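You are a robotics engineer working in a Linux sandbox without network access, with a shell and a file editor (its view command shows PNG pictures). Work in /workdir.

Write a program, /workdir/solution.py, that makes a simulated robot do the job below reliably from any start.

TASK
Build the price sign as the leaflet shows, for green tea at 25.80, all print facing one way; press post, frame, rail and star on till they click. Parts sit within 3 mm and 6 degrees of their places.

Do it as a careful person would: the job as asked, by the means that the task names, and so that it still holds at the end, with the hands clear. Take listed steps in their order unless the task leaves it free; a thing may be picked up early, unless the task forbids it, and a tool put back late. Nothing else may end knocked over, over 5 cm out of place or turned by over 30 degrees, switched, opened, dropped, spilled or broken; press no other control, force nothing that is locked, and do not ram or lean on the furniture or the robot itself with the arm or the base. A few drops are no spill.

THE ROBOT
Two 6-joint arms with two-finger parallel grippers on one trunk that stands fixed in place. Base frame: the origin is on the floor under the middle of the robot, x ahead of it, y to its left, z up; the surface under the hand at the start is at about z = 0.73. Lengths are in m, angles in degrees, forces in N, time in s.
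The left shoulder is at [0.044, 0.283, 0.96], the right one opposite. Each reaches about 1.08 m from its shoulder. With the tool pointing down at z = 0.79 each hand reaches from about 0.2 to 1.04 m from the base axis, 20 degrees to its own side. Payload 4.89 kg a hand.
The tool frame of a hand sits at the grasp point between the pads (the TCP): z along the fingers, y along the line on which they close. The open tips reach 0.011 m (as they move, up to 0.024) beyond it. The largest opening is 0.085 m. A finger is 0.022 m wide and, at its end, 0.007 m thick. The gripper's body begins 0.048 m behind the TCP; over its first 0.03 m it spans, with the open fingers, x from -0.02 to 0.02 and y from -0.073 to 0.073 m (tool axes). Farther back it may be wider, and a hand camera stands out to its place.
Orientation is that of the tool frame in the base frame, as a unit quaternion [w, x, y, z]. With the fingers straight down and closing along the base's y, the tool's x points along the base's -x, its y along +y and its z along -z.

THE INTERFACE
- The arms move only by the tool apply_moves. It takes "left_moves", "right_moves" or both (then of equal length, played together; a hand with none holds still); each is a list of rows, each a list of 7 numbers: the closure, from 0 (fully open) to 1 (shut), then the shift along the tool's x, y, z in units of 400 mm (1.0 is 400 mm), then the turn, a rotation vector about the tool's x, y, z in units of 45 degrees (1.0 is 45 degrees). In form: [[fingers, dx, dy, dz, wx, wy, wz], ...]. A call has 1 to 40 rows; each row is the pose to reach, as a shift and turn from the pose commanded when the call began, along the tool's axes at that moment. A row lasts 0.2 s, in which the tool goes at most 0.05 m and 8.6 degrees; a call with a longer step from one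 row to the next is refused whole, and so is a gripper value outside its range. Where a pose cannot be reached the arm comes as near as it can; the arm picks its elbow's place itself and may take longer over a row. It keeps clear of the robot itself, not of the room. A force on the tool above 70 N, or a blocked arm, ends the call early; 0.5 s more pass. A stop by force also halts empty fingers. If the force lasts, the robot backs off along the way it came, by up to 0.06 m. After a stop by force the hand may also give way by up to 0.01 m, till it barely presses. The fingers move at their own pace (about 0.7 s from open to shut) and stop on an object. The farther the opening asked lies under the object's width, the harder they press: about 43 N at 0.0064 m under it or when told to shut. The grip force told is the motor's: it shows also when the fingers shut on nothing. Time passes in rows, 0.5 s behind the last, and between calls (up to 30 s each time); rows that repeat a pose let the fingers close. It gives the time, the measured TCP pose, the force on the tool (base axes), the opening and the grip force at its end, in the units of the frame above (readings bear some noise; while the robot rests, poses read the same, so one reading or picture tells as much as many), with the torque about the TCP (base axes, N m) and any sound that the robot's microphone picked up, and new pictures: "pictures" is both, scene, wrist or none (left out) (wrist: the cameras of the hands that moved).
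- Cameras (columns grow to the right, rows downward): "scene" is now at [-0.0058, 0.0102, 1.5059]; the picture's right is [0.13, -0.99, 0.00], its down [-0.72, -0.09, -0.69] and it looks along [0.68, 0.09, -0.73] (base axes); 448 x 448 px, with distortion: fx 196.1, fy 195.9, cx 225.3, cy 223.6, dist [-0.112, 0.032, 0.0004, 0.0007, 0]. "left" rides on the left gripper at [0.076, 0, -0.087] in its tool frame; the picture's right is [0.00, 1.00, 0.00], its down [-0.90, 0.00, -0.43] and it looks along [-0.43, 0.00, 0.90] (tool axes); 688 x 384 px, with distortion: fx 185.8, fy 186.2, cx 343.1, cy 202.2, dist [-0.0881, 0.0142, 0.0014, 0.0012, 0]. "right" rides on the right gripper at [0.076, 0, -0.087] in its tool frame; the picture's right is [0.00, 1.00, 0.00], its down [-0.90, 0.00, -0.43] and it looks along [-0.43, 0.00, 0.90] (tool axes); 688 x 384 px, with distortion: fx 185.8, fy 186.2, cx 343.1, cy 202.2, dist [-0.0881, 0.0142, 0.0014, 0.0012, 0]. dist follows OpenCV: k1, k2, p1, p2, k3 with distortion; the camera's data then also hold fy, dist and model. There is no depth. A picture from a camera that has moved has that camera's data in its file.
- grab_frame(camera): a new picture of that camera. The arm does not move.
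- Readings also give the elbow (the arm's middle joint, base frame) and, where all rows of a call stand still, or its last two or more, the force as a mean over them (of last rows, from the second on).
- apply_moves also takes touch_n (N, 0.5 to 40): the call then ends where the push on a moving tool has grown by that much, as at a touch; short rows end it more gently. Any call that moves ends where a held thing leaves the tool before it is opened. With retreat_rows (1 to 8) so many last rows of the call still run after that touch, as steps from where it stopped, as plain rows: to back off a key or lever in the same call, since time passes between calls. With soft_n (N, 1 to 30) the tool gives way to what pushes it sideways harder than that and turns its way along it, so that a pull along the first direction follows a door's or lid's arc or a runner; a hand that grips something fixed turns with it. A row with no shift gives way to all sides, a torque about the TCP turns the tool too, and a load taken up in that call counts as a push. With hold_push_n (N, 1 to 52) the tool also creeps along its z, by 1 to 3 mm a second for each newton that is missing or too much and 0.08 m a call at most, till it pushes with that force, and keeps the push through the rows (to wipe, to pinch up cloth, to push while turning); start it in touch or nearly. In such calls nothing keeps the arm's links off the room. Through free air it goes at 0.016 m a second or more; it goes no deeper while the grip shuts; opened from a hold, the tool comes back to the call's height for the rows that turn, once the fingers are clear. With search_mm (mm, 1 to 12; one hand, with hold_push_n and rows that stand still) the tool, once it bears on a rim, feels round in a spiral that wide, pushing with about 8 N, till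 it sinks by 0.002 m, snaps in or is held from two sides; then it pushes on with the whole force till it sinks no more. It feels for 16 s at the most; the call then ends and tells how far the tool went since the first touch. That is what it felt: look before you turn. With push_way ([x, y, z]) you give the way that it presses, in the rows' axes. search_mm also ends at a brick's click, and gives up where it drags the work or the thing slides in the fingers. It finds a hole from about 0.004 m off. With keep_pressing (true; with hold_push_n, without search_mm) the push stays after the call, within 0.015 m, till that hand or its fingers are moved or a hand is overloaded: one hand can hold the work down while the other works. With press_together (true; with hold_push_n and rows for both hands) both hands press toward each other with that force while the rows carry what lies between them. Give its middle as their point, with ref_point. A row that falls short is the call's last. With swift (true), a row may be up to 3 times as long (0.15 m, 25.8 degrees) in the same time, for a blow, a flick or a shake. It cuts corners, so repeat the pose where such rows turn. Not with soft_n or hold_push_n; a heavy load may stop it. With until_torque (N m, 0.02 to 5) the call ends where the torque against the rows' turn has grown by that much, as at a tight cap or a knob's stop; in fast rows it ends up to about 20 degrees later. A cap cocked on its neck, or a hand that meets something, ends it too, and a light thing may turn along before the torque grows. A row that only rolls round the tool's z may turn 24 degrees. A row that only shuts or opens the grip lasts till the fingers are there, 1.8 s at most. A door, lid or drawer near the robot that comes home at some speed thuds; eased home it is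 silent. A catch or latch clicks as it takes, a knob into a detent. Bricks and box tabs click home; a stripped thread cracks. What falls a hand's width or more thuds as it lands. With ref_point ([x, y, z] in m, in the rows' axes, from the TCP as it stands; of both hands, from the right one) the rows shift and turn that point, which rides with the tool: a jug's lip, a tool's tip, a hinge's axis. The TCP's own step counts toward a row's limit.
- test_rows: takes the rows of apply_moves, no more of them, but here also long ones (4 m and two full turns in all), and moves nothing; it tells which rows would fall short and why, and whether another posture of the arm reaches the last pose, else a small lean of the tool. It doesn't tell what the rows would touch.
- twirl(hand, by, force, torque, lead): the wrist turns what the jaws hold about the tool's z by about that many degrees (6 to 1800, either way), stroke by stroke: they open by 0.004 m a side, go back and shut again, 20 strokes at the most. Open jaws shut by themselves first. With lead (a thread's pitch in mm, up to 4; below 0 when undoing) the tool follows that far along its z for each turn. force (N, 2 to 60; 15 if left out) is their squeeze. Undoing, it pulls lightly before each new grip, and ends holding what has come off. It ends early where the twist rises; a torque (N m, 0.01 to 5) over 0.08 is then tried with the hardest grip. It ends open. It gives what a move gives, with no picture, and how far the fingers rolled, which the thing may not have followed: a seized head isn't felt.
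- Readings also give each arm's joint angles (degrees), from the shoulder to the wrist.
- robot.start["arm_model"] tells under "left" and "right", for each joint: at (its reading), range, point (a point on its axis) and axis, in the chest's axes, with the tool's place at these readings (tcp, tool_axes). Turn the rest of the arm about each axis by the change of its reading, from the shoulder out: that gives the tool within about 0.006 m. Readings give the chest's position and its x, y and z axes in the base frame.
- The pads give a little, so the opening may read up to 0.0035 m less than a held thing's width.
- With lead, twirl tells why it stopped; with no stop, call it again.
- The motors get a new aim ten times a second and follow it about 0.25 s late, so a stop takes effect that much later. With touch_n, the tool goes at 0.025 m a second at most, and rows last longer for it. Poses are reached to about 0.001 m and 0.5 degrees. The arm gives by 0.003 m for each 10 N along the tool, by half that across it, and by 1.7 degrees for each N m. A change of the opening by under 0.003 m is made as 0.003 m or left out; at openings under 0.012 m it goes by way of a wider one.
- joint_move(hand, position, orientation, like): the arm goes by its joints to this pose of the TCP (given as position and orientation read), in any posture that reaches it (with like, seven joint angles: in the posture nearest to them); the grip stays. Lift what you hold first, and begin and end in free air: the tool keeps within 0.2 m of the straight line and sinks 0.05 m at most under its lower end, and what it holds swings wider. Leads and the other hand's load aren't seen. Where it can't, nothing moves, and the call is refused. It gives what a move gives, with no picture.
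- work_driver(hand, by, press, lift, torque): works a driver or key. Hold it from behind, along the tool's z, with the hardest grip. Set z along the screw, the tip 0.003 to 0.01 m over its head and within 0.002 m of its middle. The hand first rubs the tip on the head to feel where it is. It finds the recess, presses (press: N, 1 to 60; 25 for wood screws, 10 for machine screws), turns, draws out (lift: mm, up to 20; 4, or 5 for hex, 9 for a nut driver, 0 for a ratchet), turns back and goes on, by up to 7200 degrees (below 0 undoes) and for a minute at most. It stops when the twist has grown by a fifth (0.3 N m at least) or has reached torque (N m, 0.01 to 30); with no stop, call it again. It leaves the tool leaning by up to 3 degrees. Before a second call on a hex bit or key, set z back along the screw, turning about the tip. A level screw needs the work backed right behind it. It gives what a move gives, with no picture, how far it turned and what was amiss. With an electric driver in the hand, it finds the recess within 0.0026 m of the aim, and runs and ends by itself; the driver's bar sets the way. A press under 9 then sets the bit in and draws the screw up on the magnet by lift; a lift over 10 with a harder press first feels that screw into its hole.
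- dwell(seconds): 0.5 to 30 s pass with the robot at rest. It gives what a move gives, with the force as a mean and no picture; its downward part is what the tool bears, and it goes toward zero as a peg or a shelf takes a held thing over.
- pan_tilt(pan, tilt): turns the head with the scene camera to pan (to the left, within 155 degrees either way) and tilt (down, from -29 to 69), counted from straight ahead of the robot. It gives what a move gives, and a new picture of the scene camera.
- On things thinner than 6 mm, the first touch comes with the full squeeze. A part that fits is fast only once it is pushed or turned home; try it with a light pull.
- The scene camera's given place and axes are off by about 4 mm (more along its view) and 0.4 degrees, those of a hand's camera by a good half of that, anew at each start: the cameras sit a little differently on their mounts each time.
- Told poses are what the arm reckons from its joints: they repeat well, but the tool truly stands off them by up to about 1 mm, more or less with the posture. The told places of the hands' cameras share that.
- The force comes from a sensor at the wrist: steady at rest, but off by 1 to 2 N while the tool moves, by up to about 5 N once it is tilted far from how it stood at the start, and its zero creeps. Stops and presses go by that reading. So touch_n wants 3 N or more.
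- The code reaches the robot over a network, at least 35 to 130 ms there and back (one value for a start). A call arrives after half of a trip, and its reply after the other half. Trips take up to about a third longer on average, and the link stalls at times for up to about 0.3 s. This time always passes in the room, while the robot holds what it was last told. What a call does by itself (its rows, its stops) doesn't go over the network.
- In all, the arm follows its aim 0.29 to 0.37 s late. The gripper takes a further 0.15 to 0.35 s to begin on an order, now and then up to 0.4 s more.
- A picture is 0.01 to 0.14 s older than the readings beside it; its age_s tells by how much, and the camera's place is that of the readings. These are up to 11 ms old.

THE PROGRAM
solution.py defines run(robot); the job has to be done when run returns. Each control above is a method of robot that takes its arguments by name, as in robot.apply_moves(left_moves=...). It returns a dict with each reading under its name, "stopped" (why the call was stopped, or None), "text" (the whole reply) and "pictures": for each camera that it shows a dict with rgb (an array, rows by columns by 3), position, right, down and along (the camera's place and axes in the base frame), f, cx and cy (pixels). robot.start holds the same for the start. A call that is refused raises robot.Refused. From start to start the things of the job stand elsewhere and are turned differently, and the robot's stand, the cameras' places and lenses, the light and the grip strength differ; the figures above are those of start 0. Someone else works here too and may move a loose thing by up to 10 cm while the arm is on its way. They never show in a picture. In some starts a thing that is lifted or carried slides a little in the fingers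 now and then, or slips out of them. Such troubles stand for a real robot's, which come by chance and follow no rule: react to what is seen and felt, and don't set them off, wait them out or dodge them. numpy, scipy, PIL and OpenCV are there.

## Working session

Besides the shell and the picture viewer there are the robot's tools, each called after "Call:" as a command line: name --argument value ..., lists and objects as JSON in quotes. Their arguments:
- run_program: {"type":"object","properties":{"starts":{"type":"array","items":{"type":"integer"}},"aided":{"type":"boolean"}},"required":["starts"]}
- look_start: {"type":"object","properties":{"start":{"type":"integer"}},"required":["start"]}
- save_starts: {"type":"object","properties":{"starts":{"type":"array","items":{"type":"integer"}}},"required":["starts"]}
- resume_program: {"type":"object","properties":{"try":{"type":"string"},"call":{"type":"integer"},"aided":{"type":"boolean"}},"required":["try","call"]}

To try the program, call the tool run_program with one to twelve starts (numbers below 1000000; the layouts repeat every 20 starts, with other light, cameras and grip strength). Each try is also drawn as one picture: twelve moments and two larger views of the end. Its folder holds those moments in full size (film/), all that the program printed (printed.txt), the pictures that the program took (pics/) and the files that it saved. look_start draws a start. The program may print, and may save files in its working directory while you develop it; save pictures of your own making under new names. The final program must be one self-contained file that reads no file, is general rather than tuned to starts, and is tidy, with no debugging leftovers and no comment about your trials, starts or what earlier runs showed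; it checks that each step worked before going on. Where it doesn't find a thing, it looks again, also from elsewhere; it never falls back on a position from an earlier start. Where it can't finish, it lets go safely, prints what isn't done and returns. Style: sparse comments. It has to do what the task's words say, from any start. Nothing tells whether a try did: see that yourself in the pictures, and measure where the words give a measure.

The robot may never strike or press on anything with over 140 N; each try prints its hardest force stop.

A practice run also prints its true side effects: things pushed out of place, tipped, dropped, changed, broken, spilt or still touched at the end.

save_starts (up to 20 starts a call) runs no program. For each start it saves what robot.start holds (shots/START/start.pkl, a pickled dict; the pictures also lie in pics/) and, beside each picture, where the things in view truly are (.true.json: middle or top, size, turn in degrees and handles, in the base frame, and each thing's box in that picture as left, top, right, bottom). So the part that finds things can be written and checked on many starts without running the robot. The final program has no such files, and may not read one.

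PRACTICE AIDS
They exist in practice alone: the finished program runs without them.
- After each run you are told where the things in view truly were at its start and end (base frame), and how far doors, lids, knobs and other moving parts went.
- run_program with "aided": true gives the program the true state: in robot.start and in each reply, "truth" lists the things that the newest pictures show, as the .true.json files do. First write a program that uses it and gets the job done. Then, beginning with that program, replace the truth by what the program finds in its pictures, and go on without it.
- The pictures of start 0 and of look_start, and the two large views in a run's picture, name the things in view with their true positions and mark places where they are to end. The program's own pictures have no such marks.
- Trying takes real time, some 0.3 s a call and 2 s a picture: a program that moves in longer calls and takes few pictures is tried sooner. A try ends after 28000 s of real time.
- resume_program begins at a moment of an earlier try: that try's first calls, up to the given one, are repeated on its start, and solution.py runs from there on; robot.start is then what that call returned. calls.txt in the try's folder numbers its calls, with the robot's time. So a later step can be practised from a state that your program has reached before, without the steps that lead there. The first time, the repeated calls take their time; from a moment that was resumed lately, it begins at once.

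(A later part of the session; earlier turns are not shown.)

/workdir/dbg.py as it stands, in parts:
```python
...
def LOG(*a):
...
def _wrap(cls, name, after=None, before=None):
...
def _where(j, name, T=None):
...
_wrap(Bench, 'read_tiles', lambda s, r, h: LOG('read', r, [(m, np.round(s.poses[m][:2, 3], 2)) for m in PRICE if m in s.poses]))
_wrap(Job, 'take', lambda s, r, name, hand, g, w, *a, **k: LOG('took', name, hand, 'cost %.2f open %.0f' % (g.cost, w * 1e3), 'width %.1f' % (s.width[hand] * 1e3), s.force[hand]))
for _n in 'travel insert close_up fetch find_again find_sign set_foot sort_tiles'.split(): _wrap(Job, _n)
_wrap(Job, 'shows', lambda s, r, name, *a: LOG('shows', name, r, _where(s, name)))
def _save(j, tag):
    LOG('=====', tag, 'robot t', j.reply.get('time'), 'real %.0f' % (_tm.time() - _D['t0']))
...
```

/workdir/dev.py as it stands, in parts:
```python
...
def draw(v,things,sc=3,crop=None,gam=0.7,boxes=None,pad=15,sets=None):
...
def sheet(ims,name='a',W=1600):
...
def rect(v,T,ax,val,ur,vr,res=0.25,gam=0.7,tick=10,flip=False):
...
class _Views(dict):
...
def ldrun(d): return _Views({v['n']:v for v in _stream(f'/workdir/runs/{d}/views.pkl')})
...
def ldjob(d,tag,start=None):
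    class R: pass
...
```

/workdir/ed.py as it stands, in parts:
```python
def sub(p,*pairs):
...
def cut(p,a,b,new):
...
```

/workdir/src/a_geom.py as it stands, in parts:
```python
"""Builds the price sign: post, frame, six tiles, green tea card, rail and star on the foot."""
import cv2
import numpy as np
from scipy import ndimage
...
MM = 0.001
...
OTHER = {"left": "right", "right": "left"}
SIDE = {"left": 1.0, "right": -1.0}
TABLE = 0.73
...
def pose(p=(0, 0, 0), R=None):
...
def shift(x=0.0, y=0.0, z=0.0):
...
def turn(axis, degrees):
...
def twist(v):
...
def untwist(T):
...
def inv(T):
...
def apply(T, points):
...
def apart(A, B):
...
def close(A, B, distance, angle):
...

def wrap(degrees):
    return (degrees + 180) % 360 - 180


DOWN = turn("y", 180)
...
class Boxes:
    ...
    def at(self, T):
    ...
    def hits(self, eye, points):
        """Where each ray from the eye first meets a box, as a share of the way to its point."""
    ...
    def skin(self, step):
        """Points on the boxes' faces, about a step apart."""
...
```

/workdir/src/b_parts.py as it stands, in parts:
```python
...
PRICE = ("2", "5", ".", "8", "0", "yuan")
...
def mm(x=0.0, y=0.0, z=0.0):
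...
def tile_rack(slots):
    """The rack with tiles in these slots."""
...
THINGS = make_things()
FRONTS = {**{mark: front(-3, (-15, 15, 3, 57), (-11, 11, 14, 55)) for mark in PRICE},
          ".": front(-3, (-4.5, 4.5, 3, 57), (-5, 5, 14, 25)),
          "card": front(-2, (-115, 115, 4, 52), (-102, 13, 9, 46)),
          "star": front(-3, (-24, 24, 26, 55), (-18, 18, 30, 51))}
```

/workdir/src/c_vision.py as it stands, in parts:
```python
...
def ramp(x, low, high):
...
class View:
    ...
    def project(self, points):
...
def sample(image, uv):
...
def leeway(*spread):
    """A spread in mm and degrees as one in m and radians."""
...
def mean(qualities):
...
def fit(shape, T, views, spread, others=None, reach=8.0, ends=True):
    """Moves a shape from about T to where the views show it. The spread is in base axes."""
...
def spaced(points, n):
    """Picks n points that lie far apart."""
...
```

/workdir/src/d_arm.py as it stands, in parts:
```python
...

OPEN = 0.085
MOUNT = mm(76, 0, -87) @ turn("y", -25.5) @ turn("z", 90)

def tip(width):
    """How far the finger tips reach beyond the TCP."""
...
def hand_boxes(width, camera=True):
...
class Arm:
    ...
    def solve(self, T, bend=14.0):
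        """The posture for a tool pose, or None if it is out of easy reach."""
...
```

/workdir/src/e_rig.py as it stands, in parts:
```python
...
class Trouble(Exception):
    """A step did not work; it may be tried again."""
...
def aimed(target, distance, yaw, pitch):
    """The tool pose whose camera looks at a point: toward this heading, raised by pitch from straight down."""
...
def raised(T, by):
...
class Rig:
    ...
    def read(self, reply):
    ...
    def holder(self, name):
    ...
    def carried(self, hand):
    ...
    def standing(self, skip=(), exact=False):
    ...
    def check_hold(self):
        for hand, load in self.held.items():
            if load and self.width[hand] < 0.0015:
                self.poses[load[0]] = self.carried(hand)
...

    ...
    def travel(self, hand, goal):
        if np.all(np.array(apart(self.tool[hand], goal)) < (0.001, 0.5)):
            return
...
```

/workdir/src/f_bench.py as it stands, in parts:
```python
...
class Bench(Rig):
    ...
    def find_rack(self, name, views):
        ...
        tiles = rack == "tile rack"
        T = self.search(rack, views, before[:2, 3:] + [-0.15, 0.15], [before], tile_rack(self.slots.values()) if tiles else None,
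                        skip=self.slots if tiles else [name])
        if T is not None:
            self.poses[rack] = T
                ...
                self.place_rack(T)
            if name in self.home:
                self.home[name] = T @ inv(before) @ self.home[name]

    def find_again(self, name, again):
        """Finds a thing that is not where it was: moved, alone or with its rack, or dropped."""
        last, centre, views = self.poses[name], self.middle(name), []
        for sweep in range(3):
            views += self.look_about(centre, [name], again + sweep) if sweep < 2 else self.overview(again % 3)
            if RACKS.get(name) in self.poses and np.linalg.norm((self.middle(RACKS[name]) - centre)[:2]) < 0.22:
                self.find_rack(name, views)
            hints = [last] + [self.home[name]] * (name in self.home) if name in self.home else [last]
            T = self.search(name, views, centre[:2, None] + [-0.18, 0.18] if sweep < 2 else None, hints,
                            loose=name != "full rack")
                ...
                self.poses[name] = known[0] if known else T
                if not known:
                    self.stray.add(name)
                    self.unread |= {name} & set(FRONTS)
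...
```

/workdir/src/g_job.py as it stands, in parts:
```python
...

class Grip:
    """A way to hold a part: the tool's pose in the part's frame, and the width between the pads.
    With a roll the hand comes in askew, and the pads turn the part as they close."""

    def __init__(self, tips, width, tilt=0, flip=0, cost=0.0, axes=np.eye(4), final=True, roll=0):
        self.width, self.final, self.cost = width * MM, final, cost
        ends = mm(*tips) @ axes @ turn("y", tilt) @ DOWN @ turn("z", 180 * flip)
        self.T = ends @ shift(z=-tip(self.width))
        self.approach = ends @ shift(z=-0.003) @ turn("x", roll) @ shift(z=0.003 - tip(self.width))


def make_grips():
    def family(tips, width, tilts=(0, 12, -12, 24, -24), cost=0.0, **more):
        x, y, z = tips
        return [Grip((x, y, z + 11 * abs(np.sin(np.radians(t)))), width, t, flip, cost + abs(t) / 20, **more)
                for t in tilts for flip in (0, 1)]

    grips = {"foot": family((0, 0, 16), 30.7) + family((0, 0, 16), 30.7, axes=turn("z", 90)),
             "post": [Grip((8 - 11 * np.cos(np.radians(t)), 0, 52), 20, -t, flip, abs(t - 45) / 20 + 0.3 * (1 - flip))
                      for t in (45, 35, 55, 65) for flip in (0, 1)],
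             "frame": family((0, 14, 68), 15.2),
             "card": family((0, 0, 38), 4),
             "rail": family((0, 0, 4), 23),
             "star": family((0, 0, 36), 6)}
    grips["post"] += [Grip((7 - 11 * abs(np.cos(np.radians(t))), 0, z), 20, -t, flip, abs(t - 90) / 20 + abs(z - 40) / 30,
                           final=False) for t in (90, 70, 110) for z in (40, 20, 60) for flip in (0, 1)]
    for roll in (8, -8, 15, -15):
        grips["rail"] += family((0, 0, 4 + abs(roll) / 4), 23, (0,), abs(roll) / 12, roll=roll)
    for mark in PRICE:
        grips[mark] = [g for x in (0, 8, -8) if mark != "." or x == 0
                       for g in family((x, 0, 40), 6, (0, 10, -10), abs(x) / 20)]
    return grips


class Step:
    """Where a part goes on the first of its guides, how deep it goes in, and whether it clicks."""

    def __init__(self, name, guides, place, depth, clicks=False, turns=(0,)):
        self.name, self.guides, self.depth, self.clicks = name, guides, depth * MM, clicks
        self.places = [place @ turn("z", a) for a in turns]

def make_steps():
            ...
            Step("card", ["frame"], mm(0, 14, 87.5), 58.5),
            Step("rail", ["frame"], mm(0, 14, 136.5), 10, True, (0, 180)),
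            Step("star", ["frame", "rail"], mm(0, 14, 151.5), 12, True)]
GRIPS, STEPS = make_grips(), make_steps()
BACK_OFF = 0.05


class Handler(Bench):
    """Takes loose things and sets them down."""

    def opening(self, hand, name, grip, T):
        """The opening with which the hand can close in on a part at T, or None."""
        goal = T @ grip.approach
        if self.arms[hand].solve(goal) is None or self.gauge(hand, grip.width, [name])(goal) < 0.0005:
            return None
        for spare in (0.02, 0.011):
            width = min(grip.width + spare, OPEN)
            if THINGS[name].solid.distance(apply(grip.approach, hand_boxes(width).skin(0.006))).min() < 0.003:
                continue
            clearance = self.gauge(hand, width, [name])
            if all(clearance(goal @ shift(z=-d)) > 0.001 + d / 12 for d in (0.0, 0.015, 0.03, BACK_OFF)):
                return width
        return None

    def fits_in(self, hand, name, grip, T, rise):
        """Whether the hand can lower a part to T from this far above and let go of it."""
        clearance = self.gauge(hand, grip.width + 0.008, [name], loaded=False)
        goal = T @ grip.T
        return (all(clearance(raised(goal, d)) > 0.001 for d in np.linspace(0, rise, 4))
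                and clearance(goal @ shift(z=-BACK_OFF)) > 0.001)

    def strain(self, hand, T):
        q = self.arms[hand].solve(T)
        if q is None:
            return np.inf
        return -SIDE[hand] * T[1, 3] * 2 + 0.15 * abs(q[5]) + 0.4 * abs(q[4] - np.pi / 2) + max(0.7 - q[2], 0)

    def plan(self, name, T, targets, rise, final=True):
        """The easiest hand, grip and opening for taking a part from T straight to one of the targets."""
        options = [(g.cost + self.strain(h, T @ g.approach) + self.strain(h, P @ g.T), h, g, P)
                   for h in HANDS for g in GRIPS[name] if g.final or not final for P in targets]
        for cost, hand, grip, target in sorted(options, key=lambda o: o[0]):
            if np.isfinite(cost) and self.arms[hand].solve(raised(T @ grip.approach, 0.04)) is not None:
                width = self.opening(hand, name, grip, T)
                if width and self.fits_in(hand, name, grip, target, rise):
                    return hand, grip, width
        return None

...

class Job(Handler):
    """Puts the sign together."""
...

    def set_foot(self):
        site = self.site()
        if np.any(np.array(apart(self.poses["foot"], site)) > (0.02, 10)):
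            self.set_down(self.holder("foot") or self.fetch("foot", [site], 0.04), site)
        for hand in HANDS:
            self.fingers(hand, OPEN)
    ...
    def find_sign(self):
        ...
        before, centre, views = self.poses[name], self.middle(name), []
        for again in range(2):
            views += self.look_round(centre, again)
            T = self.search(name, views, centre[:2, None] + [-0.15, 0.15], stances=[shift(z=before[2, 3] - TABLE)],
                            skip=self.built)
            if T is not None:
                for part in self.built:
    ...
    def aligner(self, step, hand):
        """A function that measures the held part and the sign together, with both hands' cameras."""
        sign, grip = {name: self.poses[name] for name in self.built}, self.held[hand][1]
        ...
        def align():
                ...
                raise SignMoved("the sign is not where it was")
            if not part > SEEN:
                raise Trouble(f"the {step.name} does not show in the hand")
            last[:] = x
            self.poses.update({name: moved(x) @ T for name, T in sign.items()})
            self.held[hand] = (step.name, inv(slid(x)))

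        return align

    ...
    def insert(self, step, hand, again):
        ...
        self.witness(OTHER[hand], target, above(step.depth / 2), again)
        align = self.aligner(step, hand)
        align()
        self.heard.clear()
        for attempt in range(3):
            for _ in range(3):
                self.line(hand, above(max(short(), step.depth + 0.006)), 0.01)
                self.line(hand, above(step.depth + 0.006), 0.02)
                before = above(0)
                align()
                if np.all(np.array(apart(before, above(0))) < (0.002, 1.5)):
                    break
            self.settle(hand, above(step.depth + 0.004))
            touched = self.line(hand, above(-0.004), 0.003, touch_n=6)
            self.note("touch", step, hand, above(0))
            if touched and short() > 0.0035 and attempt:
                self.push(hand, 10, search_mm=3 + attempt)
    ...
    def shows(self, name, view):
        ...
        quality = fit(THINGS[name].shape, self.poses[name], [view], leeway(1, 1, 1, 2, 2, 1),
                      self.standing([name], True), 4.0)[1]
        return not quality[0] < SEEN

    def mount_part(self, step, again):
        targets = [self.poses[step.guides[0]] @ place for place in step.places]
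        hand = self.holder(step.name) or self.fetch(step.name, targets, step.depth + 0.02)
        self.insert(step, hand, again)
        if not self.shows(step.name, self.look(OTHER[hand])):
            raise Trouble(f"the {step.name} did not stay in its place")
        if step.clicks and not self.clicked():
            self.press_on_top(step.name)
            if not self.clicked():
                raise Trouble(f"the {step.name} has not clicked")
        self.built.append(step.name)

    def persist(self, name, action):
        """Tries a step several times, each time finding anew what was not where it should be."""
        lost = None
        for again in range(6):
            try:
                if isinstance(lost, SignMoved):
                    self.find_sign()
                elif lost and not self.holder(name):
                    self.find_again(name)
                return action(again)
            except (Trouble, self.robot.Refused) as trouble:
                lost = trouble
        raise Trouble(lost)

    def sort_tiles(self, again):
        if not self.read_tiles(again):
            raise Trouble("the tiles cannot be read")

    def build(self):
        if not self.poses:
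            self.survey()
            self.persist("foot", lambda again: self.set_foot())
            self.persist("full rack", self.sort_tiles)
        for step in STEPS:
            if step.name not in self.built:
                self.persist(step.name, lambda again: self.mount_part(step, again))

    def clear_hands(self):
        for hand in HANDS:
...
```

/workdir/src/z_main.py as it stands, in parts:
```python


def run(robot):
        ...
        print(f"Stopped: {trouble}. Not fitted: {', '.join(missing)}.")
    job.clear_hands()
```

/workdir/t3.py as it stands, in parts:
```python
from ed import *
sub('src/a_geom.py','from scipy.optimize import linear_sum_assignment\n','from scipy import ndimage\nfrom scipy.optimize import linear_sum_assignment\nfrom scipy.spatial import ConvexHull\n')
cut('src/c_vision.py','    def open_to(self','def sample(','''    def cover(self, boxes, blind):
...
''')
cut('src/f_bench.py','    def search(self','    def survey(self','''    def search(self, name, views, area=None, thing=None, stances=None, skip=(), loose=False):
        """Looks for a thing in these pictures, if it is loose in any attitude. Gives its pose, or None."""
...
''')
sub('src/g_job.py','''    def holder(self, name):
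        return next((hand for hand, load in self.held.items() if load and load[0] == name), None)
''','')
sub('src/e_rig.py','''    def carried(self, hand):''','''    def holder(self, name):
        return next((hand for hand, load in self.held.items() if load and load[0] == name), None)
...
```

```bash
cd /workdir; export OMP_NUM_THREADS=1
python3 - <<'E'
from ed import *
p='src/f_bench.py'
sub(p,'''            if name in self.home:
                self.home[name] = T @ inv(before) @ self.home[name]
''','''            self.home[name] = T @ inv(before) @ self.home[name]
''','''        last, centre, views = self.poses[name], self.middle(name), []
''','''        last, centre, views = self.poses[name], self.middle(name), []
        self.home.setdefault(name, last)
''','''            hints = [last] + [self.home[name]] * (name in self.home) if name in self.home else [last]
''','''            hints = [self.home[name], last]
''','''                if not known:
''','''                if not known or name in self.stray:
''','''        T = self.search(rack, views, before[:2, 3:] + [-0.15, 0.15], [before], tile_rack(self.slots.values()) if tiles else None,
                        skip=self.slots if tiles else [name])
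''','''        thing, riders = (tile_rack(self.slots.values()), self.slots) if tiles else (None, [name])
        T = self.search(rack, views, before[:2, 3:] + [-0.15, 0.15], [before], thing, skip=riders)
''')
p='src/g_job.py'
cut(p,'class Grip:','class Step:','''class Grip:
    """A way to hold a part: the tool's pose in the part's frame, and the width between the pads.
    It is given by the tips' deepest point (mm). With a roll the hand comes in askew, and the pads turn the part."""

    def __init__(self, tips, width, tilt=0, flip=0, cost=0.0, axes=np.eye(4), roll=0):
        self.width, self.cost = width * MM, cost
        ends = mm(*tips) @ axes @ mm(z=11 * abs(np.sin(np.radians(tilt)))) @ turn("y", tilt) @ DOWN @ turn("z", 180 * flip)
        self.T = ends @ shift(z=-tip(self.width))
        self.approach = ends @ shift(z=-0.003) @ turn("x", roll) @ shift(z=0.003 - tip(self.width))


def make_grips():
    """The grips with which each part can be put in its place."""

    def family(tips, width, tilts=(0, 12, -12, 24, -24), cost=0.0, **more):
        return [Grip(tips, width, t, flip, cost + abs(t) / 20, **more) for t in tilts for flip in (0, 1)]

    grips = {"foot": family((0, 0, 16), 30.7) + family((0, 0, 16), 30.7, axes=turn("z", 90)),
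             "post": [Grip((8 - 11 * np.cos(np.radians(t)), 0, 52 - 11 * np.sin(np.radians(t))), 20, -t, flip,
                           abs(t - 45) / 20 + 0.3 * (1 - flip)) for t in (45, 35, 55, 65) for flip in (0, 1)],
             "frame": family((0, 14, 68), 15.2),
             "card": family((0, 0, 38), 4),
             "rail": family((0, 0, 4), 23),
             "star": family((0, 0, 36), 6)}
    for roll in (8, -8, 15, -15):
        grips["rail"] += family((0, 0, 4 + abs(roll) / 4), 23, (0,), abs(roll) / 12, roll=roll)
    for mark in PRICE:
        grips[mark] = [g for x in (0, 8, -8) if mark != "." or x == 0
                       for g in family((x, 0, 40), 6, (0, 10, -10), abs(x) / 20)]
    return grips


def pinches(name, down=None):
    """All sorts of grips on a part's boxes near its middle; if a way is given, those that point roughly along it."""
    thing, found = THINGS[name], []
    boxes = thing.solid if name in ("post", "foot") else thing.shape.boxes
    middle = np.average(boxes.c, axis=0, weights=boxes.h.prod(1)) / MM
    for c, h in zip(boxes.c / MM, boxes.h / MM):
        for y, z in itertools.product(np.eye(3), np.r_[np.eye(3), -np.eye(3)]):
            x = np.cross(y, z)
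            if not x.any() or 8 * h.prod() < 4000 or h @ y > 36:
                continue
            span, depth = max(h @ abs(x) - 4, 0), 2 * h @ abs(z)
            places = np.unique(np.clip((middle - c) @ x + np.array([0, 15, -15, 30, -30, 50, -50]), -span, span))
            for along, bite, tilt in itertools.product(places, (17, 10, 5.2, 3.3), (0, 25, -25, 50, -50)):
                way = -z * np.cos(np.radians(tilt)) - x * np.sin(np.radians(tilt))
                if bite < depth + 4 and (down is None or way @ down > 0.45):
                    tips = c + along * x + (depth / 2 - bite) * z
                    lever = np.linalg.norm(np.cross(tips - middle, y))
                    cost = lever / 60 + 4 / min(bite, depth) + abs(tilt) / 50 + (along * np.sign(tilt) > span - 8 >= 0)
                    found += [Grip(tips, 2 * h @ y, tilt, flip, cost, pose(R=np.c_[x, y, z])) for flip in (0, 1)]
    return found


def fingers_fit(name, grip, width):
    """Whether the fingers, this far open, pass a part on their way to a grip, and close on nothing else of it."""
    solid, opened = THINGS[name].solid, hand_boxes(width).skin(0.006)
    return (solid.distance(apply(grip.T, hand_boxes(grip.width + 0.002).skin(0.006))).min() > 0
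            and all(solid.distance(apply(grip.approach @ shift(z=-d), opened)).min() > 0.0028 for d in (0, 0.02, 0.04)))


def room_between(first, width, second):
    """The gap that is left while one hand closes in for the second grip and the other, so wide, leaves the first."""
    leaving, coming = hand_boxes(width + 0.009), hand_boxes(min(second.width + 0.02, OPEN)).skin(0.009)
    return min(leaving.at(first @ shift(z=-a)).distance(apply(second.approach @ shift(z=-b), coming)).min()
               for a, b in ((0, 0), (0, 0.025), (0, 0.05), (0.025, 0), (0.05, 0)))


''')
sub(p,'''mm(0, 14, 136.5), 10, True''','''mm(0, 14, 135.5), 11, True''',
'''BACK_OFF = 0.05
''','''BACK_OFF = 0.05
ATTITUDES = Rotation.random(500, random_state=1).as_matrix()
''')
cut(p,'class Handler(Bench):','class Job(Handler):','''class Handler(Bench):
    """Takes loose things, passes them from hand to hand and sets them down."""

    def opening(self, hand, name, grip):
        """The opening with which the hand can close in on a part, or None."""
        goal = self.poses[name] @ grip.approach
        if apply(goal, hand_boxes(grip.width).skin(1.0))[:, 2].min() < TABLE + 0.0003:
            return None
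        if self.arms[hand].solve(raised(goal, 0.04)) is None or self.gauge(hand, grip.width, [name])(goal) < 0.0003:
            return None
        for spare in (0.02, 0.011):
            width = min(grip.width + spare, OPEN)
            clearance = self.gauge(hand, width, [name])
            if (all(clearance(goal @ shift(z=-d)) > 0.0005 + d / 12 for d in (0.0, 0.015, 0.03, BACK_OFF))
                    and fingers_fit(name, grip, width)):
                return width
        return None

    def delivers(self, hand, name, grip, width, targets, rise):
        """Whether the hand, with this grip, can lower a part to one of the targets from so far above and let go."""
        clearance = self.gauge(hand, width + 0.008, [name], loaded=False)
        return any(all(clearance(raised(goal, d)) > 0.001 for d in np.linspace(0, rise, 4))
                   and clearance(goal @ shift(z=-BACK_OFF)) > 0.001 for goal in (T @ grip for T in targets))

    def final_grips(self, hand, name, targets, rise):
        return [g for g in GRIPS[name] if self.delivers(hand, name, g.T, g.width, targets, rise)]

    def plan(self, name, targets, rise):
        """The easiest hand, grip and opening for taking a part straight to one of the targets."""
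        T = self.poses[name]
        options = [(g.cost + self.strain(h, T @ g.approach) + self.strain(h, P @ g.T), h, g, P)
                   for h in HANDS for g in GRIPS[name] for P in targets]
        for _, hand, grip, target in cheapest(options):
            width = self.opening(hand, name, grip)
            if width and self.delivers(hand, name, grip.T, grip.width, [target], rise):
                return hand, grip, width
        return None

    def plan_any(self, name, targets, rise, again):
        """The easiest hand, grip and opening for picking a part up at all, best so that the other hand can take it."""
        T, grips = self.poses[name], pinches(name, -self.poses[name][2, :3])
        finals = {h: self.final_grips(h, name, targets, rise) for h in HANDS}
        flips = THINGS[name].flips if name in self.unread else [np.eye(4)]
        flips = [F for F in flips if F[1, 1] > 0]
        plans = []
        for cost, hand, grip in cheapest([(g.cost + self.strain(h, T @ g.approach), h, g) for h in HANDS for g in grips]):
            if len(plans) >= 25 or len(plans) > again and cost > sorted(p[0] for p in plans)[again]:
                break
            width = self.opening(hand, name, grip)
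            if width:
                onward = [any(room_between(F @ grip.T, grip.width, g) > 0.008 for g in finals[OTHER[hand]]) for F in flips]
                plans.append((cost + 2 * (1 - np.mean(onward)), hand, grip, width))
        return cheapest(plans)[again % len(plans)][1:] if plans else None

    def close_up(self, name, hand, again):
        """Looks at a part from near by: from its front if it stands in its place, else from several sides."""
        centre, T = self.middle(name), self.poses[name]
        distance = 0.17 + 0.5 * np.ptp(THINGS[name].skin, axis=0).max() / 2
        if name in self.stray or again:
            views = self.look_round(spaced(apply(T, THINGS[name].skin), 30), distance, 2, [name], again)
        else:
            outward = np.degrees(np.arctan2(centre[1] - 0.4 * SIDE[hand], centre[0]))
            facing = outward + wrap(2 * (np.degrees(np.arctan2(T[1, 1], T[0, 1])) - outward)) / 2 * (abs(T[2, 1]) < 0.7)
            yaws = sorted(facing + np.arange(-60, 61, 20), key=lambda a: abs(a - facing) + 0.7 * abs(a - outward))
            self.fingers(hand, OPEN)
            views = self.glance(hand, self.vantage(hand, centre, distance, yaws, 38))
        spread = leeway(5, 5, 4, 6, 6, 6) if name in self.stray else leeway(5, 5, 3, 2, 2, 4)
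        found = [(self.refit(name, views, spread), self.poses[name])]
        for y in (0, 14) if name == "frame" else ():
            found += [(self.refit(name, views, start=T @ mm(y=y) @ turn("z", 180) @ mm(y=-y)) - 0.05, self.poses[name])]
        quality, self.poses[name] = max(found, key=lambda f: f[0])
        if not quality > 0:
            self.mistaken += [(name, centre)] * (name in self.stray)
            raise Trouble(f"the {name} is not where it was")
        if name in self.unread:
            self.read_print(name, views)
        elif name in GLYPHS and name not in self.stray:
            scores = np.max([digit_scores(view, self.poses[name]) for view in views], axis=0)
            if scores[list(GLYPHS).index(name)] < scores.max() - 0.05 and scores.max() > 0.6:
                raise Trouble(f"another tile stands in the place of the {name}")
        self.home[name] = self.poses[name]
        return views

    def pinch(self, name, hand, grip, width):
        """Closes in on a part and grips it."""
        goal = self.poses[name] @ grip.approach
        self.line(hand, goal @ shift(z=-BACK_OFF + 0.01))
        self.line(hand, goal, 0.005, touch_n=6)
        if apart(self.tool[hand], goal)[0] < 0.003:
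            self.fingers(hand, 0.0)
            if -0.004 < self.width[hand] - grip.width < 0.003 and self.width[hand] > EMPTY:
                self.held[hand] = (name, grip.T @ twist(untwist(inv(goal) @ self.tool[hand]) * [1, 0, 1, 0, 1, 0]))
                return
            self.fingers(hand, width)
        self.line(hand, goal @ shift(z=-BACK_OFF))
        raise Trouble(f"the grip on the {name} missed")

    def pick_up(self, name, targets, rise, again):
        plan = self.plan(name, targets, rise)
        views = self.close_up(name, plan[0] if plan else self.nearest_hand(name), again)
        plan = self.plan(name, targets, rise) or self.plan_any(name, targets, rise, again // 2)
        if not plan:
            raise Trouble(f"no way to take the {name}")
        hand, grip, width = plan
        self.fingers(hand, width)
        self.travel(hand, self.poses[name] @ grip.approach @ shift(z=-BACK_OFF))
        view, others = self.look(hand), self.standing([name], True)
        if fit(THINGS[name].shape, self.poses[name], [view], leeway(3, 3, 2, 2, 2, 3), others, 10.0, False)[1][0] < 0.6 * SEEN:
            if not again % 2:
                raise Trouble(f"the {name} is not where it was")
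        self.refit(name, views + [view], leeway(2, 2, 2, 1.5, 1.5, 2), ends=False)
        self.pinch(name, hand, grip, width)
        self.slots.pop(name, None)
        way_out = raised(self.tool[hand], 0.035)
        if name in self.stray and self.gauge(hand, skip=[name], loaded=False)(way_out) < 0.003:
            way_out = self.tool[hand] @ shift(z=-0.07)
        self.line(hand, way_out, 0.01)
        return hand

    def let_go(self, hand):
        name = self.held[hand][0]
        self.poses[name] = self.carried(hand)
        self.held[hand] = None
        self.fingers(hand, self.width[hand] + 0.009)
        self.line(hand, self.tool[hand] @ shift(z=-BACK_OFF), 0.015)

    def set_down(self, hand, target):
        name, grip = self.held[hand]
        self.travel(hand, raised(target @ grip, 0.04))
        self.line(hand, raised(target @ grip, 0.022), 0.01)
        self.line(hand, raised(target @ grip, -0.008), 0.004, touch_n=6)
        self.let_go(hand)
        self.poses[name] = target

    def open_spots(self):
        """Points of the table, in reach of both hands, that have little standing near them."""
        spots = np.stack(np.meshgrid(np.arange(max(self.area[0, 0] + 0.13, 0.38), 0.72, 0.02),
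                                     np.arange(-0.3, 0.31, 0.02), [TABLE]), -1).reshape(-1, 3)
        room = np.minimum(self.standing().distance(spots + [0, 0, 0.03]), 0.12) - 0.1 * np.abs(spots[:, 1])
        chosen = []
        for spot in spots[np.argsort(-room)]:
            if len(chosen) < 3 and all(np.linalg.norm(spot - other) > 0.12 for other in chosen):
                chosen.append(spot)
        return chosen

    def meet(self, hand, partners, width):
        """Brings the held part over open table, such that the other hand, so far open, can reach one of these
        poses relative to it. Gives the number of that pose."""
        (name, grip), other = self.held[hand], OTHER[hand]
        self.park(other)
        centred = shift(*-THINGS[name].skin.mean(0))
        mine, theirs = self.gauge(hand), self.gauge(other, width)
        for k, partner in enumerate(partners):
            attitudes = [pose(R=R) @ centred for R in ATTITUDES if max(R[2] @ grip[:3, 2], R[2] @ partner[:3, 2]) < 0.2]
            for spot, height in itertools.product(self.open_spots(), (0.16, 0.26, 0.36)):
                poses = [shift(*spot) @ raised(A, height) for A in attitudes]
                options = [(self.strain(hand, P @ grip) + self.strain(other, P @ partner) + P[2] @ (grip + partner)[:, 2], P)
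                           for P in poses]
                for _, P in cheapest(options)[:6]:
                    backs = [shift(z=-d) for d in (0, BACK_OFF, 2 * BACK_OFF)]
                    if min(mine(P @ grip @ B) for B in backs) < 0.03 or min(theirs(P @ partner @ B) for B in backs) < 0.025:
                        continue
                    beside = self.gauge(other, width, [name], P @ grip)
                    if min(beside(P @ partner @ B) for B in backs) > 0.004 and self.reaches(hand, P @ grip):
                        self.fingers(other, width)
                        return k
        raise Trouble(f"the hands cannot meet at the {name}")

    def measure(self, hand, views):
        """Finds how the held part sits in the hand."""
        name = self.held[hand][0]
        pads, found = self.tool[hand] @ shift(z=tip(self.width[hand]) - 0.008), []
        for angle in (0, 12, -12, 25, -25, 45, -45):
            start = pads @ turn("y", angle) @ inv(pads) @ self.carried(hand)
            found.append((self.refit(name, views, leeway(4, 4, 4, 4, 4, 4), start, False) - abs(angle) / 300, self.poses[name]))
            if found[0][0] > 0.65:
                break
        quality, self.poses[name] = max(found, key=lambda f: f[0])
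        if not quality > 0:
            raise Trouble(f"the {name} does not show in the hand")
        if name in self.unread:
            self.read_print(name, views)
        self.held[hand] = (name, inv(self.poses[name]) @ self.tool[hand])

    def show_print(self, hand, again):
        """Holds a part up to the other hand's camera, to learn which way round it is."""
        name, other = self.held[hand][0], OTHER[hand]
        face = FRONTS[name][0]
        distance = 0.16 + 0.2 * np.ptp(face, axis=0).max()
        for side in np.roll([90, -90], again):
            looks = [pose(face.mean(0)) @ turn("x", side) @ aimed((0, 0, 0), distance, yaw, pitch)
                     for pitch in (20, 40) for yaw in (0, 90, 180, 270)]
            own = hand_boxes(self.width[hand]).at(self.held[hand][1])
            looks = [T for T in looks if np.mean(own.hits((T @ MOUNT)[:3, 3], face[::7]) > 1) > 0.5]
            if looks and name in self.unread:
                self.travel(other, (lambda k: self.carried(hand) @ looks[k])(self.meet(hand, looks, OPEN)))
                self.measure(hand, [self.look(other), self.look(hand)])
        if name in self.unread:
            raise Trouble(f"the print on the {name} cannot be read")

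    def hand_over(self, hand, targets, rise):
        """Passes the held part to the other hand, in a final grip or in one from which it can be passed back."""
        (name, grip), other = self.held[hand], OTHER[hand]
        gap = lambda g: room_between(grip, self.width[hand], g)
        options = [(g.cost - 100 * min(gap(g), 0.02), g) for g in self.final_grips(other, name, targets, rise) if gap(g) > 0.005]
        grips = [g for _, g in cheapest(options)]
        if not grips:
            finals = self.final_grips(hand, name, targets, rise)
            grips = list(itertools.islice((g for g in sorted(pinches(name), key=lambda g: g.cost)
                                           if gap(g) > 0.008 and fingers_fit(name, g, min(g.width + 0.02, OPEN))
                                           and any(room_between(g.T, g.width, f) > 0.008 for f in finals)), 4))
        grips = [g for g in grips if g.width == grips[0].width]
        if not grips:
            raise Trouble(f"the other hand cannot take the {name}")
        width = min(grips[0].width + 0.02, OPEN)
        grip = grips[self.meet(hand, [g.approach for g in grips], width)]
        self.travel(other, self.carried(hand) @ grip.approach @ shift(z=-2 * BACK_OFF))
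        views = [self.look(hand), self.look(other)]
        self.measure(hand, views)
        self.line(other, self.carried(hand) @ grip.approach @ shift(z=-BACK_OFF), 0.015)
        self.measure(hand, views + [self.look(other)])
        self.pinch(name, other, grip, width)
        self.let_go(hand)
        self.park(hand)
        return other

    def fetch(self, name, targets, rise, again):
        """Gets a part into a hand that can bring it to one of the targets."""
        hand = self.holder(name) or self.pick_up(name, targets, rise, again)
        if name in self.unread:
            self.show_print(hand, again)
        for _ in range(3):
            grip = self.held[hand][1]
            if (any(close(g.T, grip, 0.02, 20) for g in GRIPS[name])
                    and self.delivers(hand, name, grip, self.width[hand], targets, rise)):
                return hand
            hand = self.hand_over(hand, targets, rise)
        raise Trouble(f"no good grip on the {name}")


''')
sub(p,'''    def set_foot(self):
        site = self.site()
        if np.any(np.array(apart(self.poses["foot"], site)) > (0.02, 10)):
            self.set_down(self.holder("foot") or self.fetch("foot", [site], 0.04), site)
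''','''    def set_foot(self, again):
        site = self.site()
        if self.holder("foot") or not close(self.poses["foot"], site, 0.02, 10):
            self.set_down(self.fetch("foot", [site], 0.04, again), site)
''',
'''        for again in range(2):
            views += self.look_round(centre, again)
            T = self.search(name, views, centre[:2, None] + [-0.15, 0.15], stances=[shift(z=before[2, 3] - TABLE)],
                            skip=self.built)
''','''        for again in range(2):
            views += self.look_about(centre, self.built, again)
            T = self.search(name, views, centre[:2, None] + [-0.15, 0.15], [before],
                            stances=[shift(z=before[2, 3] - TABLE)], skip=self.built)
''',
'''        """A function that measures the held part and the sign together, with both hands' cameras."""''',
'''        """A function that measures the held part and the sign together, with both hands' cameras, and tells
        whether the part showed."""''',
'''            if not part > SEEN:
                raise Trouble(f"the {step.name} does not show in the hand")
            last[:] = x
''','''            if not part > SEEN:
                x[6:12] = last[6:12]
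            last[:] = x
''','''            self.held[hand] = (step.name, inv(slid(x)))
''','''            self.held[hand] = (step.name, inv(slid(x)))
            return part > SEEN
''')
cut(p,'''        align = self.aligner(step, hand)
''','''            touched = self.line(hand, above(-0.004)''','''        align = self.aligner(step, hand)
        seen = align()
        self.heard.clear()
        for attempt in range(3):
            for _ in range(3):
                hover = step.depth + (0.006 if seen else 0.02)
                self.line(hand, above(max(short(), hover)), 0.01)
                self.line(hand, above(hover), 0.02)
                before, seen_before, seen = above(0), seen, align()
                if seen == seen_before and close(before, above(0), 0.002, 1.5):
                    break
            if not seen and not again:
                raise Trouble(f"the {name} does not show in the hand")
            self.settle(hand, above(step.depth + (0.004 if seen else 0.018)))
''')
sub(p,'''self.standing([name], True), 4.0)[1]''','''self.standing([name], True), 4.0, False)[1]''')
cut(p,'    def mount_part(',None,'''    def mount_part(self, step, again):
        name, targets = step.name, [self.poses[step.guides[0]] @ place for place in step.places]
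        if self.holder(name) or not any(close(self.poses[name], T, 0.004, 6) for T in targets):
            hand = self.fetch(name, targets, step.depth + 0.02, again)
            self.insert(step, hand, again)
            if not self.shows(name, self.look(OTHER[hand])):
                raise Trouble(f"the {name} did not stay in its place")
        if step.clicks and not self.clicked():
            self.press_on_top(name)
            if not self.clicked():
                self.doubts.append(f"no click was heard from the {name}")
        self.built.append(name)

    def persist(self, name, action):
        """Tries a step several times, each time finding anew what was not where it should be."""
        lost, failures = None, 0
        for _ in range(12):
            try:
                if isinstance(lost, SignMoved):
                    self.find_sign()
                elif lost and not self.holder(name):
                    self.find_again(name, failures)
                return action(failures)
            except (Trouble, self.robot.Refused) as trouble:
                lost, failures = trouble, 0 if isinstance(trouble, Dropped) else failures + 1
                if failures > 5:
                    break
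        raise Trouble(lost)

    def sort_tiles(self, again):
        if not self.read_tiles(again):
            raise Trouble("the tiles cannot be read")

    def build(self):
        if not self.poses:
            self.survey()
            self.persist("foot", self.set_foot)
            self.persist("full rack", self.sort_tiles)
        for step in STEPS:
            if step.name not in self.built:
                self.persist(step.name, lambda again: self.mount_part(step, again))

    def put_away(self, hand):
        """Sets down what the hand holds: where it came from, or else on an open part of the table."""
        name, grip = self.held[hand]
        T = pose(R=self.carried(hand)[:3, :3])
        points = apply(T, np.r_[THINGS[name].skin, apply(grip, hand_boxes(self.width[hand]).skin(1.0))])
        T = shift(*-points[:len(THINGS[name].skin), :2].mean(0), -points[:, 2].min()) @ T
        for target in [self.home[name]] + [shift(*spot) @ T for spot in self.open_spots()]:
            if self.held[hand] and self.route(hand, raised(target @ grip, 0.04)):
                self.set_down(hand, target)

    def clear_hands(self):
        for action, hand in itertools.product((self.put_away, self.park), HANDS):
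            try:
                if self.held[hand] or action == self.park:
                    action(hand)
            except (Trouble, self.robot.Refused) as trouble:
                self.doubts.append(str(trouble))
''')
sub('src/a_geom.py','import cv2\n','import itertools\n\nimport cv2\n','''def wrap(degrees):''','''def cheapest(options):
    """These tuples by their first entry, without the endless ones."""
    return sorted((o for o in options if np.isfinite(o[0])), key=lambda o: o[0])


def wrap(degrees):''')
sub('src/d_arm.py','OPEN = 0.085\n','OPEN, EMPTY = 0.085, 0.0015\n')
sub('src/e_rig.py','self.width[hand] < 0.0015','self.width[hand] < EMPTY','''        if np.all(np.array(apart(self.tool[hand], goal)) < (0.001, 0.5)):''','''        if close(self.tool[hand], goal, 0.001, 0.5):''')
sub('src/z_main.py','''    job.clear_hands()
''','''    job.clear_hands()
    for doubt in job.doubts:
        print(f"In doubt: {doubt}.")
''')
sub('dbg.py','''_wrap(Job, 'take', lambda s, r, name, hand, g, w, *a, **k:''','''_wrap(Job, 'pinch', lambda s, r, name, hand, g, w, *a, **k:''',
"'travel insert close_up fetch find_again find_sign set_foot sort_tiles'","'travel insert close_up pick_up show_print hand_over measure meet find_again find_sign set_foot sort_tiles'",
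'''def _save(j, tag):''','''_wrap(Job, 'meet', lambda s, r, hand, *a: LOG('met', hand, r, 'tool', s.tool[hand][:3, 3], 'z', s.tool[hand][:3, 2]))
_wrap(Job, 'hand_over', lambda s, r, hand, *a: LOG('handed over to', r, s.width))
_wrap(Job, 'read_print', lambda s, r, name, views: LOG('print', name, name not in s.unread, [np.round([print_match(name, s.poses[name] @ F, v, s.standing([name])) for v in views], 2) for F in THINGS[name].flips]))
_wrap(Job, 'find_again', lambda s, r, name, *a: LOG('found again', name, 'stray' if name in s.stray else 'known', _where(s, name)))
def _save(j, tag):''')
E
grep -n "GRIPS\[.post.\]\|\"post\": \[" src/g_job.py /tmp/src_bak_1/g_job.py | head; python3 -c "
exec(open('dev.py').read())
for n in list(PRICE)+['post','frame','card','rail','star','foot']:
    t=time.time(); p=pinches(n); print(n,len(THINGS[n].flips),len(p),len(pinches(n,np.array([0,1.,0]))),round(time.time()-t,2), [fingers_fit(n,g,g.width+0.02) for g in GRIPS[n]].count(False))
"
```

```text
src/g_job.py:23:             "post": [Grip((8 - 11 * np.cos(np.radians(t)), 0, 52 - 11 * np.sin(np.radians(t))), 20, -t, flip,
/tmp/src_bak_1/g_job.py:23:             "post": [Grip((8 - 11 * np.cos(np.radians(t)), 0, 52), 20, -t, flip, abs(t - 45) / 20 + 0.3 * (1 - flip))
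2 4 1120 192 0.1 0
5 4 1120 192 0.11 0
. 4 1120 192 0.1 0
8 4 1120 192 0.1 0
0 4 1120 192 0.1 0
yuan 4 1120 192 0.11 0
post 4 3360 792 0.32 0
frame 1 11280 2456 1.04 2
card 4 1320 156 0.12 0
rail 2 1600 328 0.15 0
star 2 3300 610 0.3 0
foot 2 2560 728 0.25 0
```

```bash
cd /workdir; export OMP_NUM_THREADS=1
cat > t7.py <<'E'
exec(open('dev.py').read())
for run,name,ns,truth in (('013_start10','0',(68,69,70,71),[0.418,-0.001,0.755]),('013_start7','star',(103,104,105),[0.751,-0.312,0.735])):
    V=ldrun(run); j=ldjob(run,name); views=[V[n] for n in ns]
    j.poses=dict(views[0].poses); j.held={h:None for h in HANDS}; j.slots.pop(name,None)
    c=j.middle(name); t=time.time()
    T=j.search(name,views,c[:2,None]+[-0.18,0.18],[j.poses[name]],loose=True)
    print(name,c,j.scores,None if T is None else (centre(name,T),T[:3,:3].round(2).tolist()),truth,round(time.time()-t,1))
    if T is None: continue
    j.poses[name]=T; j.stray.add(name); j.unread.add(name)
    print('print',[np.round([print_match(name,T@F,v,j.standing([name])) for v in views],2) for F in THINGS[name].flips])
    j.read_print(name,views)
    step=[s for s in STEPS if s.name==name][0]; targets=[j.poses[step.guides[0]]@p for p in step.places]
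    t=time.time(); print('direct',j.plan(name,targets,step.depth+0.02))
    for again in (0,1):
        p=j.plan_any(name,targets,step.depth+0.02,again); print(p and (p[0],p[1].cost,p[1].width,p[2],(j.poses[name]@p[1].T)[:3].round(3).tolist()),round(time.time()-t,1))
    sheet([draw(v,[(THINGS[name].shape,T)],4,'auto',pad=35) for v in views],'a' if name=='0' else 'b')
E
python3 t7.py
```

```text
0 [0.3749 0.0127 0.9698] [0.45 1.54 1.53 1.52 1.4  1.29 1.37] (array([ 0.4176, -0.0033,  0.7568]), [[-0.85, 0.18, -0.49], [-0.51, -0.44, 0.73], [-0.08, 0.88, 0.47]]) [0.418, -0.001, 0.755] 1.2
print [array([0., 0., 0., 0.]), array([0., 0., 0., 0.]), array([ 0.  , -0.3 ,  0.  , -0.24]), array([ 0.  , -0.35,  0.  , -0.4 ])]
direct None
('right', np.float64(1.0219053513407321), np.float64(0.038), np.float64(0.049), [[0.488, -0.854, -0.181, 0.429], [-0.735, -0.513, 0.444, -0.024], [-0.472, -0.084, -0.878, 0.768]]) 1.5
('left', np.float64(1.0219053513407321), np.float64(0.038), np.float64(0.049), [[0.488, -0.854, -0.181, 0.429], [-0.735, -0.513, 0.444, -0.024], [-0.472, -0.084, -0.878, 0.768]]) 3.4
star [ 0.8085 -0.1892  0.9322] [0.27 0.51 0.51 0.43 0.41 0.35 0.42 1.18 1.17 1.13 0.62 0.82 0.61] (array([ 0.7504, -0.3124,  0.7376]), [[-0.65, -0.02, -0.76], [-0.76, -0.04, 0.65], [-0.05, 1.0, 0.01]]) [0.751, -0.312, 0.735] 1.6
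print [array([0., 0., 0.]), array([-0.2 ,  0.45,  0.03], dtype=float32)]
direct None
('right', np.float64(0.8756095839252902), np.float64(0.0234), np.float64(0.0434), [[-0.759, 0.65, 0.024, 0.772], [0.651, 0.758, 0.039, -0.332], [0.007, 0.045, -0.999, 0.758]]) 1.5
('right', np.float64(0.8756095839252902), np.float64(0.0234), np.float64(0.0434), [[0.759, -0.65, 0.024, 0.772], [-0.651, -0.758, 0.039, -0.332], [-0.007, -0.045, -0.999, 0.758]]) 4.8
```

View /workdir/v/a.png

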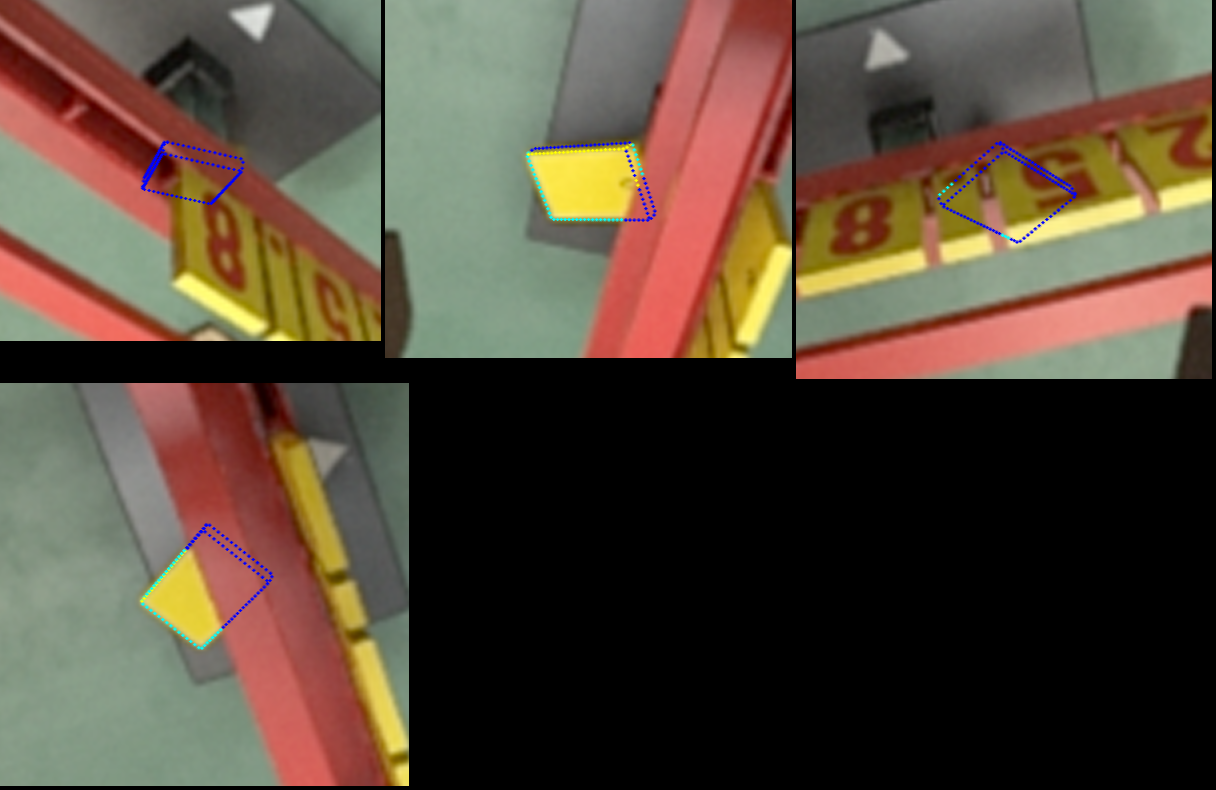

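View /workdir/v/b.png

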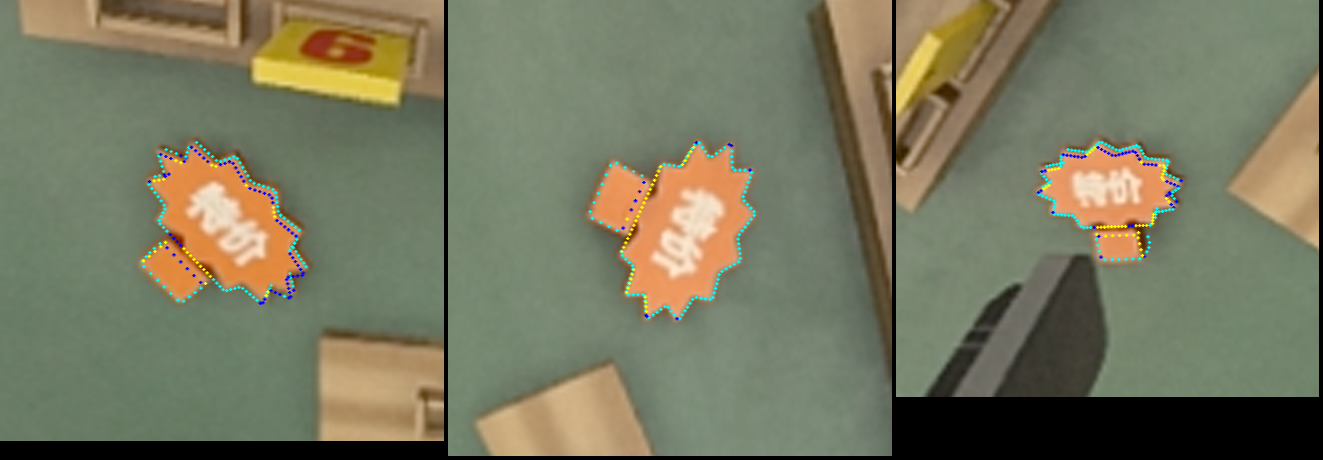

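```bash
cd /workdir; export OMP_NUM_THREADS=1
cat > /tmp/a.py <<'E'
exec(open('dev.py').read())
run,name,ns='013_start7','star',(103,104,105)
V=ldrun(run); j=ldjob(run,name); views=[V[n] for n in ns]
j.poses=dict(views[0].poses); j.held={h:None for h in HANDS}
c=j.middle(name)
T=j.search(name,views,c[:2,None]+[-0.18,0.18],[j.poses[name]],loose=True)@THINGS[name].flips[1]
ims=[]
for v in views:
    pts,pr=FRONTS[name]; uv=v.project(apply(T,pts)); tone=np.log(sample(v.rgb,uv)+10); tone-=np.median(tone,axis=0)
    ink=ramp(np.ptp(tone,axis=1),.22,.5); print(ink[pr].mean(),ink[~pr].mean(),np.median(sample(v.rgb,uv),axis=0))
    ims+=[rect(v,T,'xz',-3,(-40,40),(-2,68),0.3,gam=1),cv2.resize(np.dstack([ink,ink,pr*1.]).reshape(40,40,3)[::-1]*255,(200,120),interpolation=0).astype(np.uint8)]
sheet(ims)
E
python3 /tmp/a.py
```

```text
0.73644626 0.54546845 [201.467  118.3465  64.7725]
0.65575045 0.05652775 [212.1558 125.5403  78.4164]
0.38403922 0.1583786 [208.9858 135.2848  91.6111]
```

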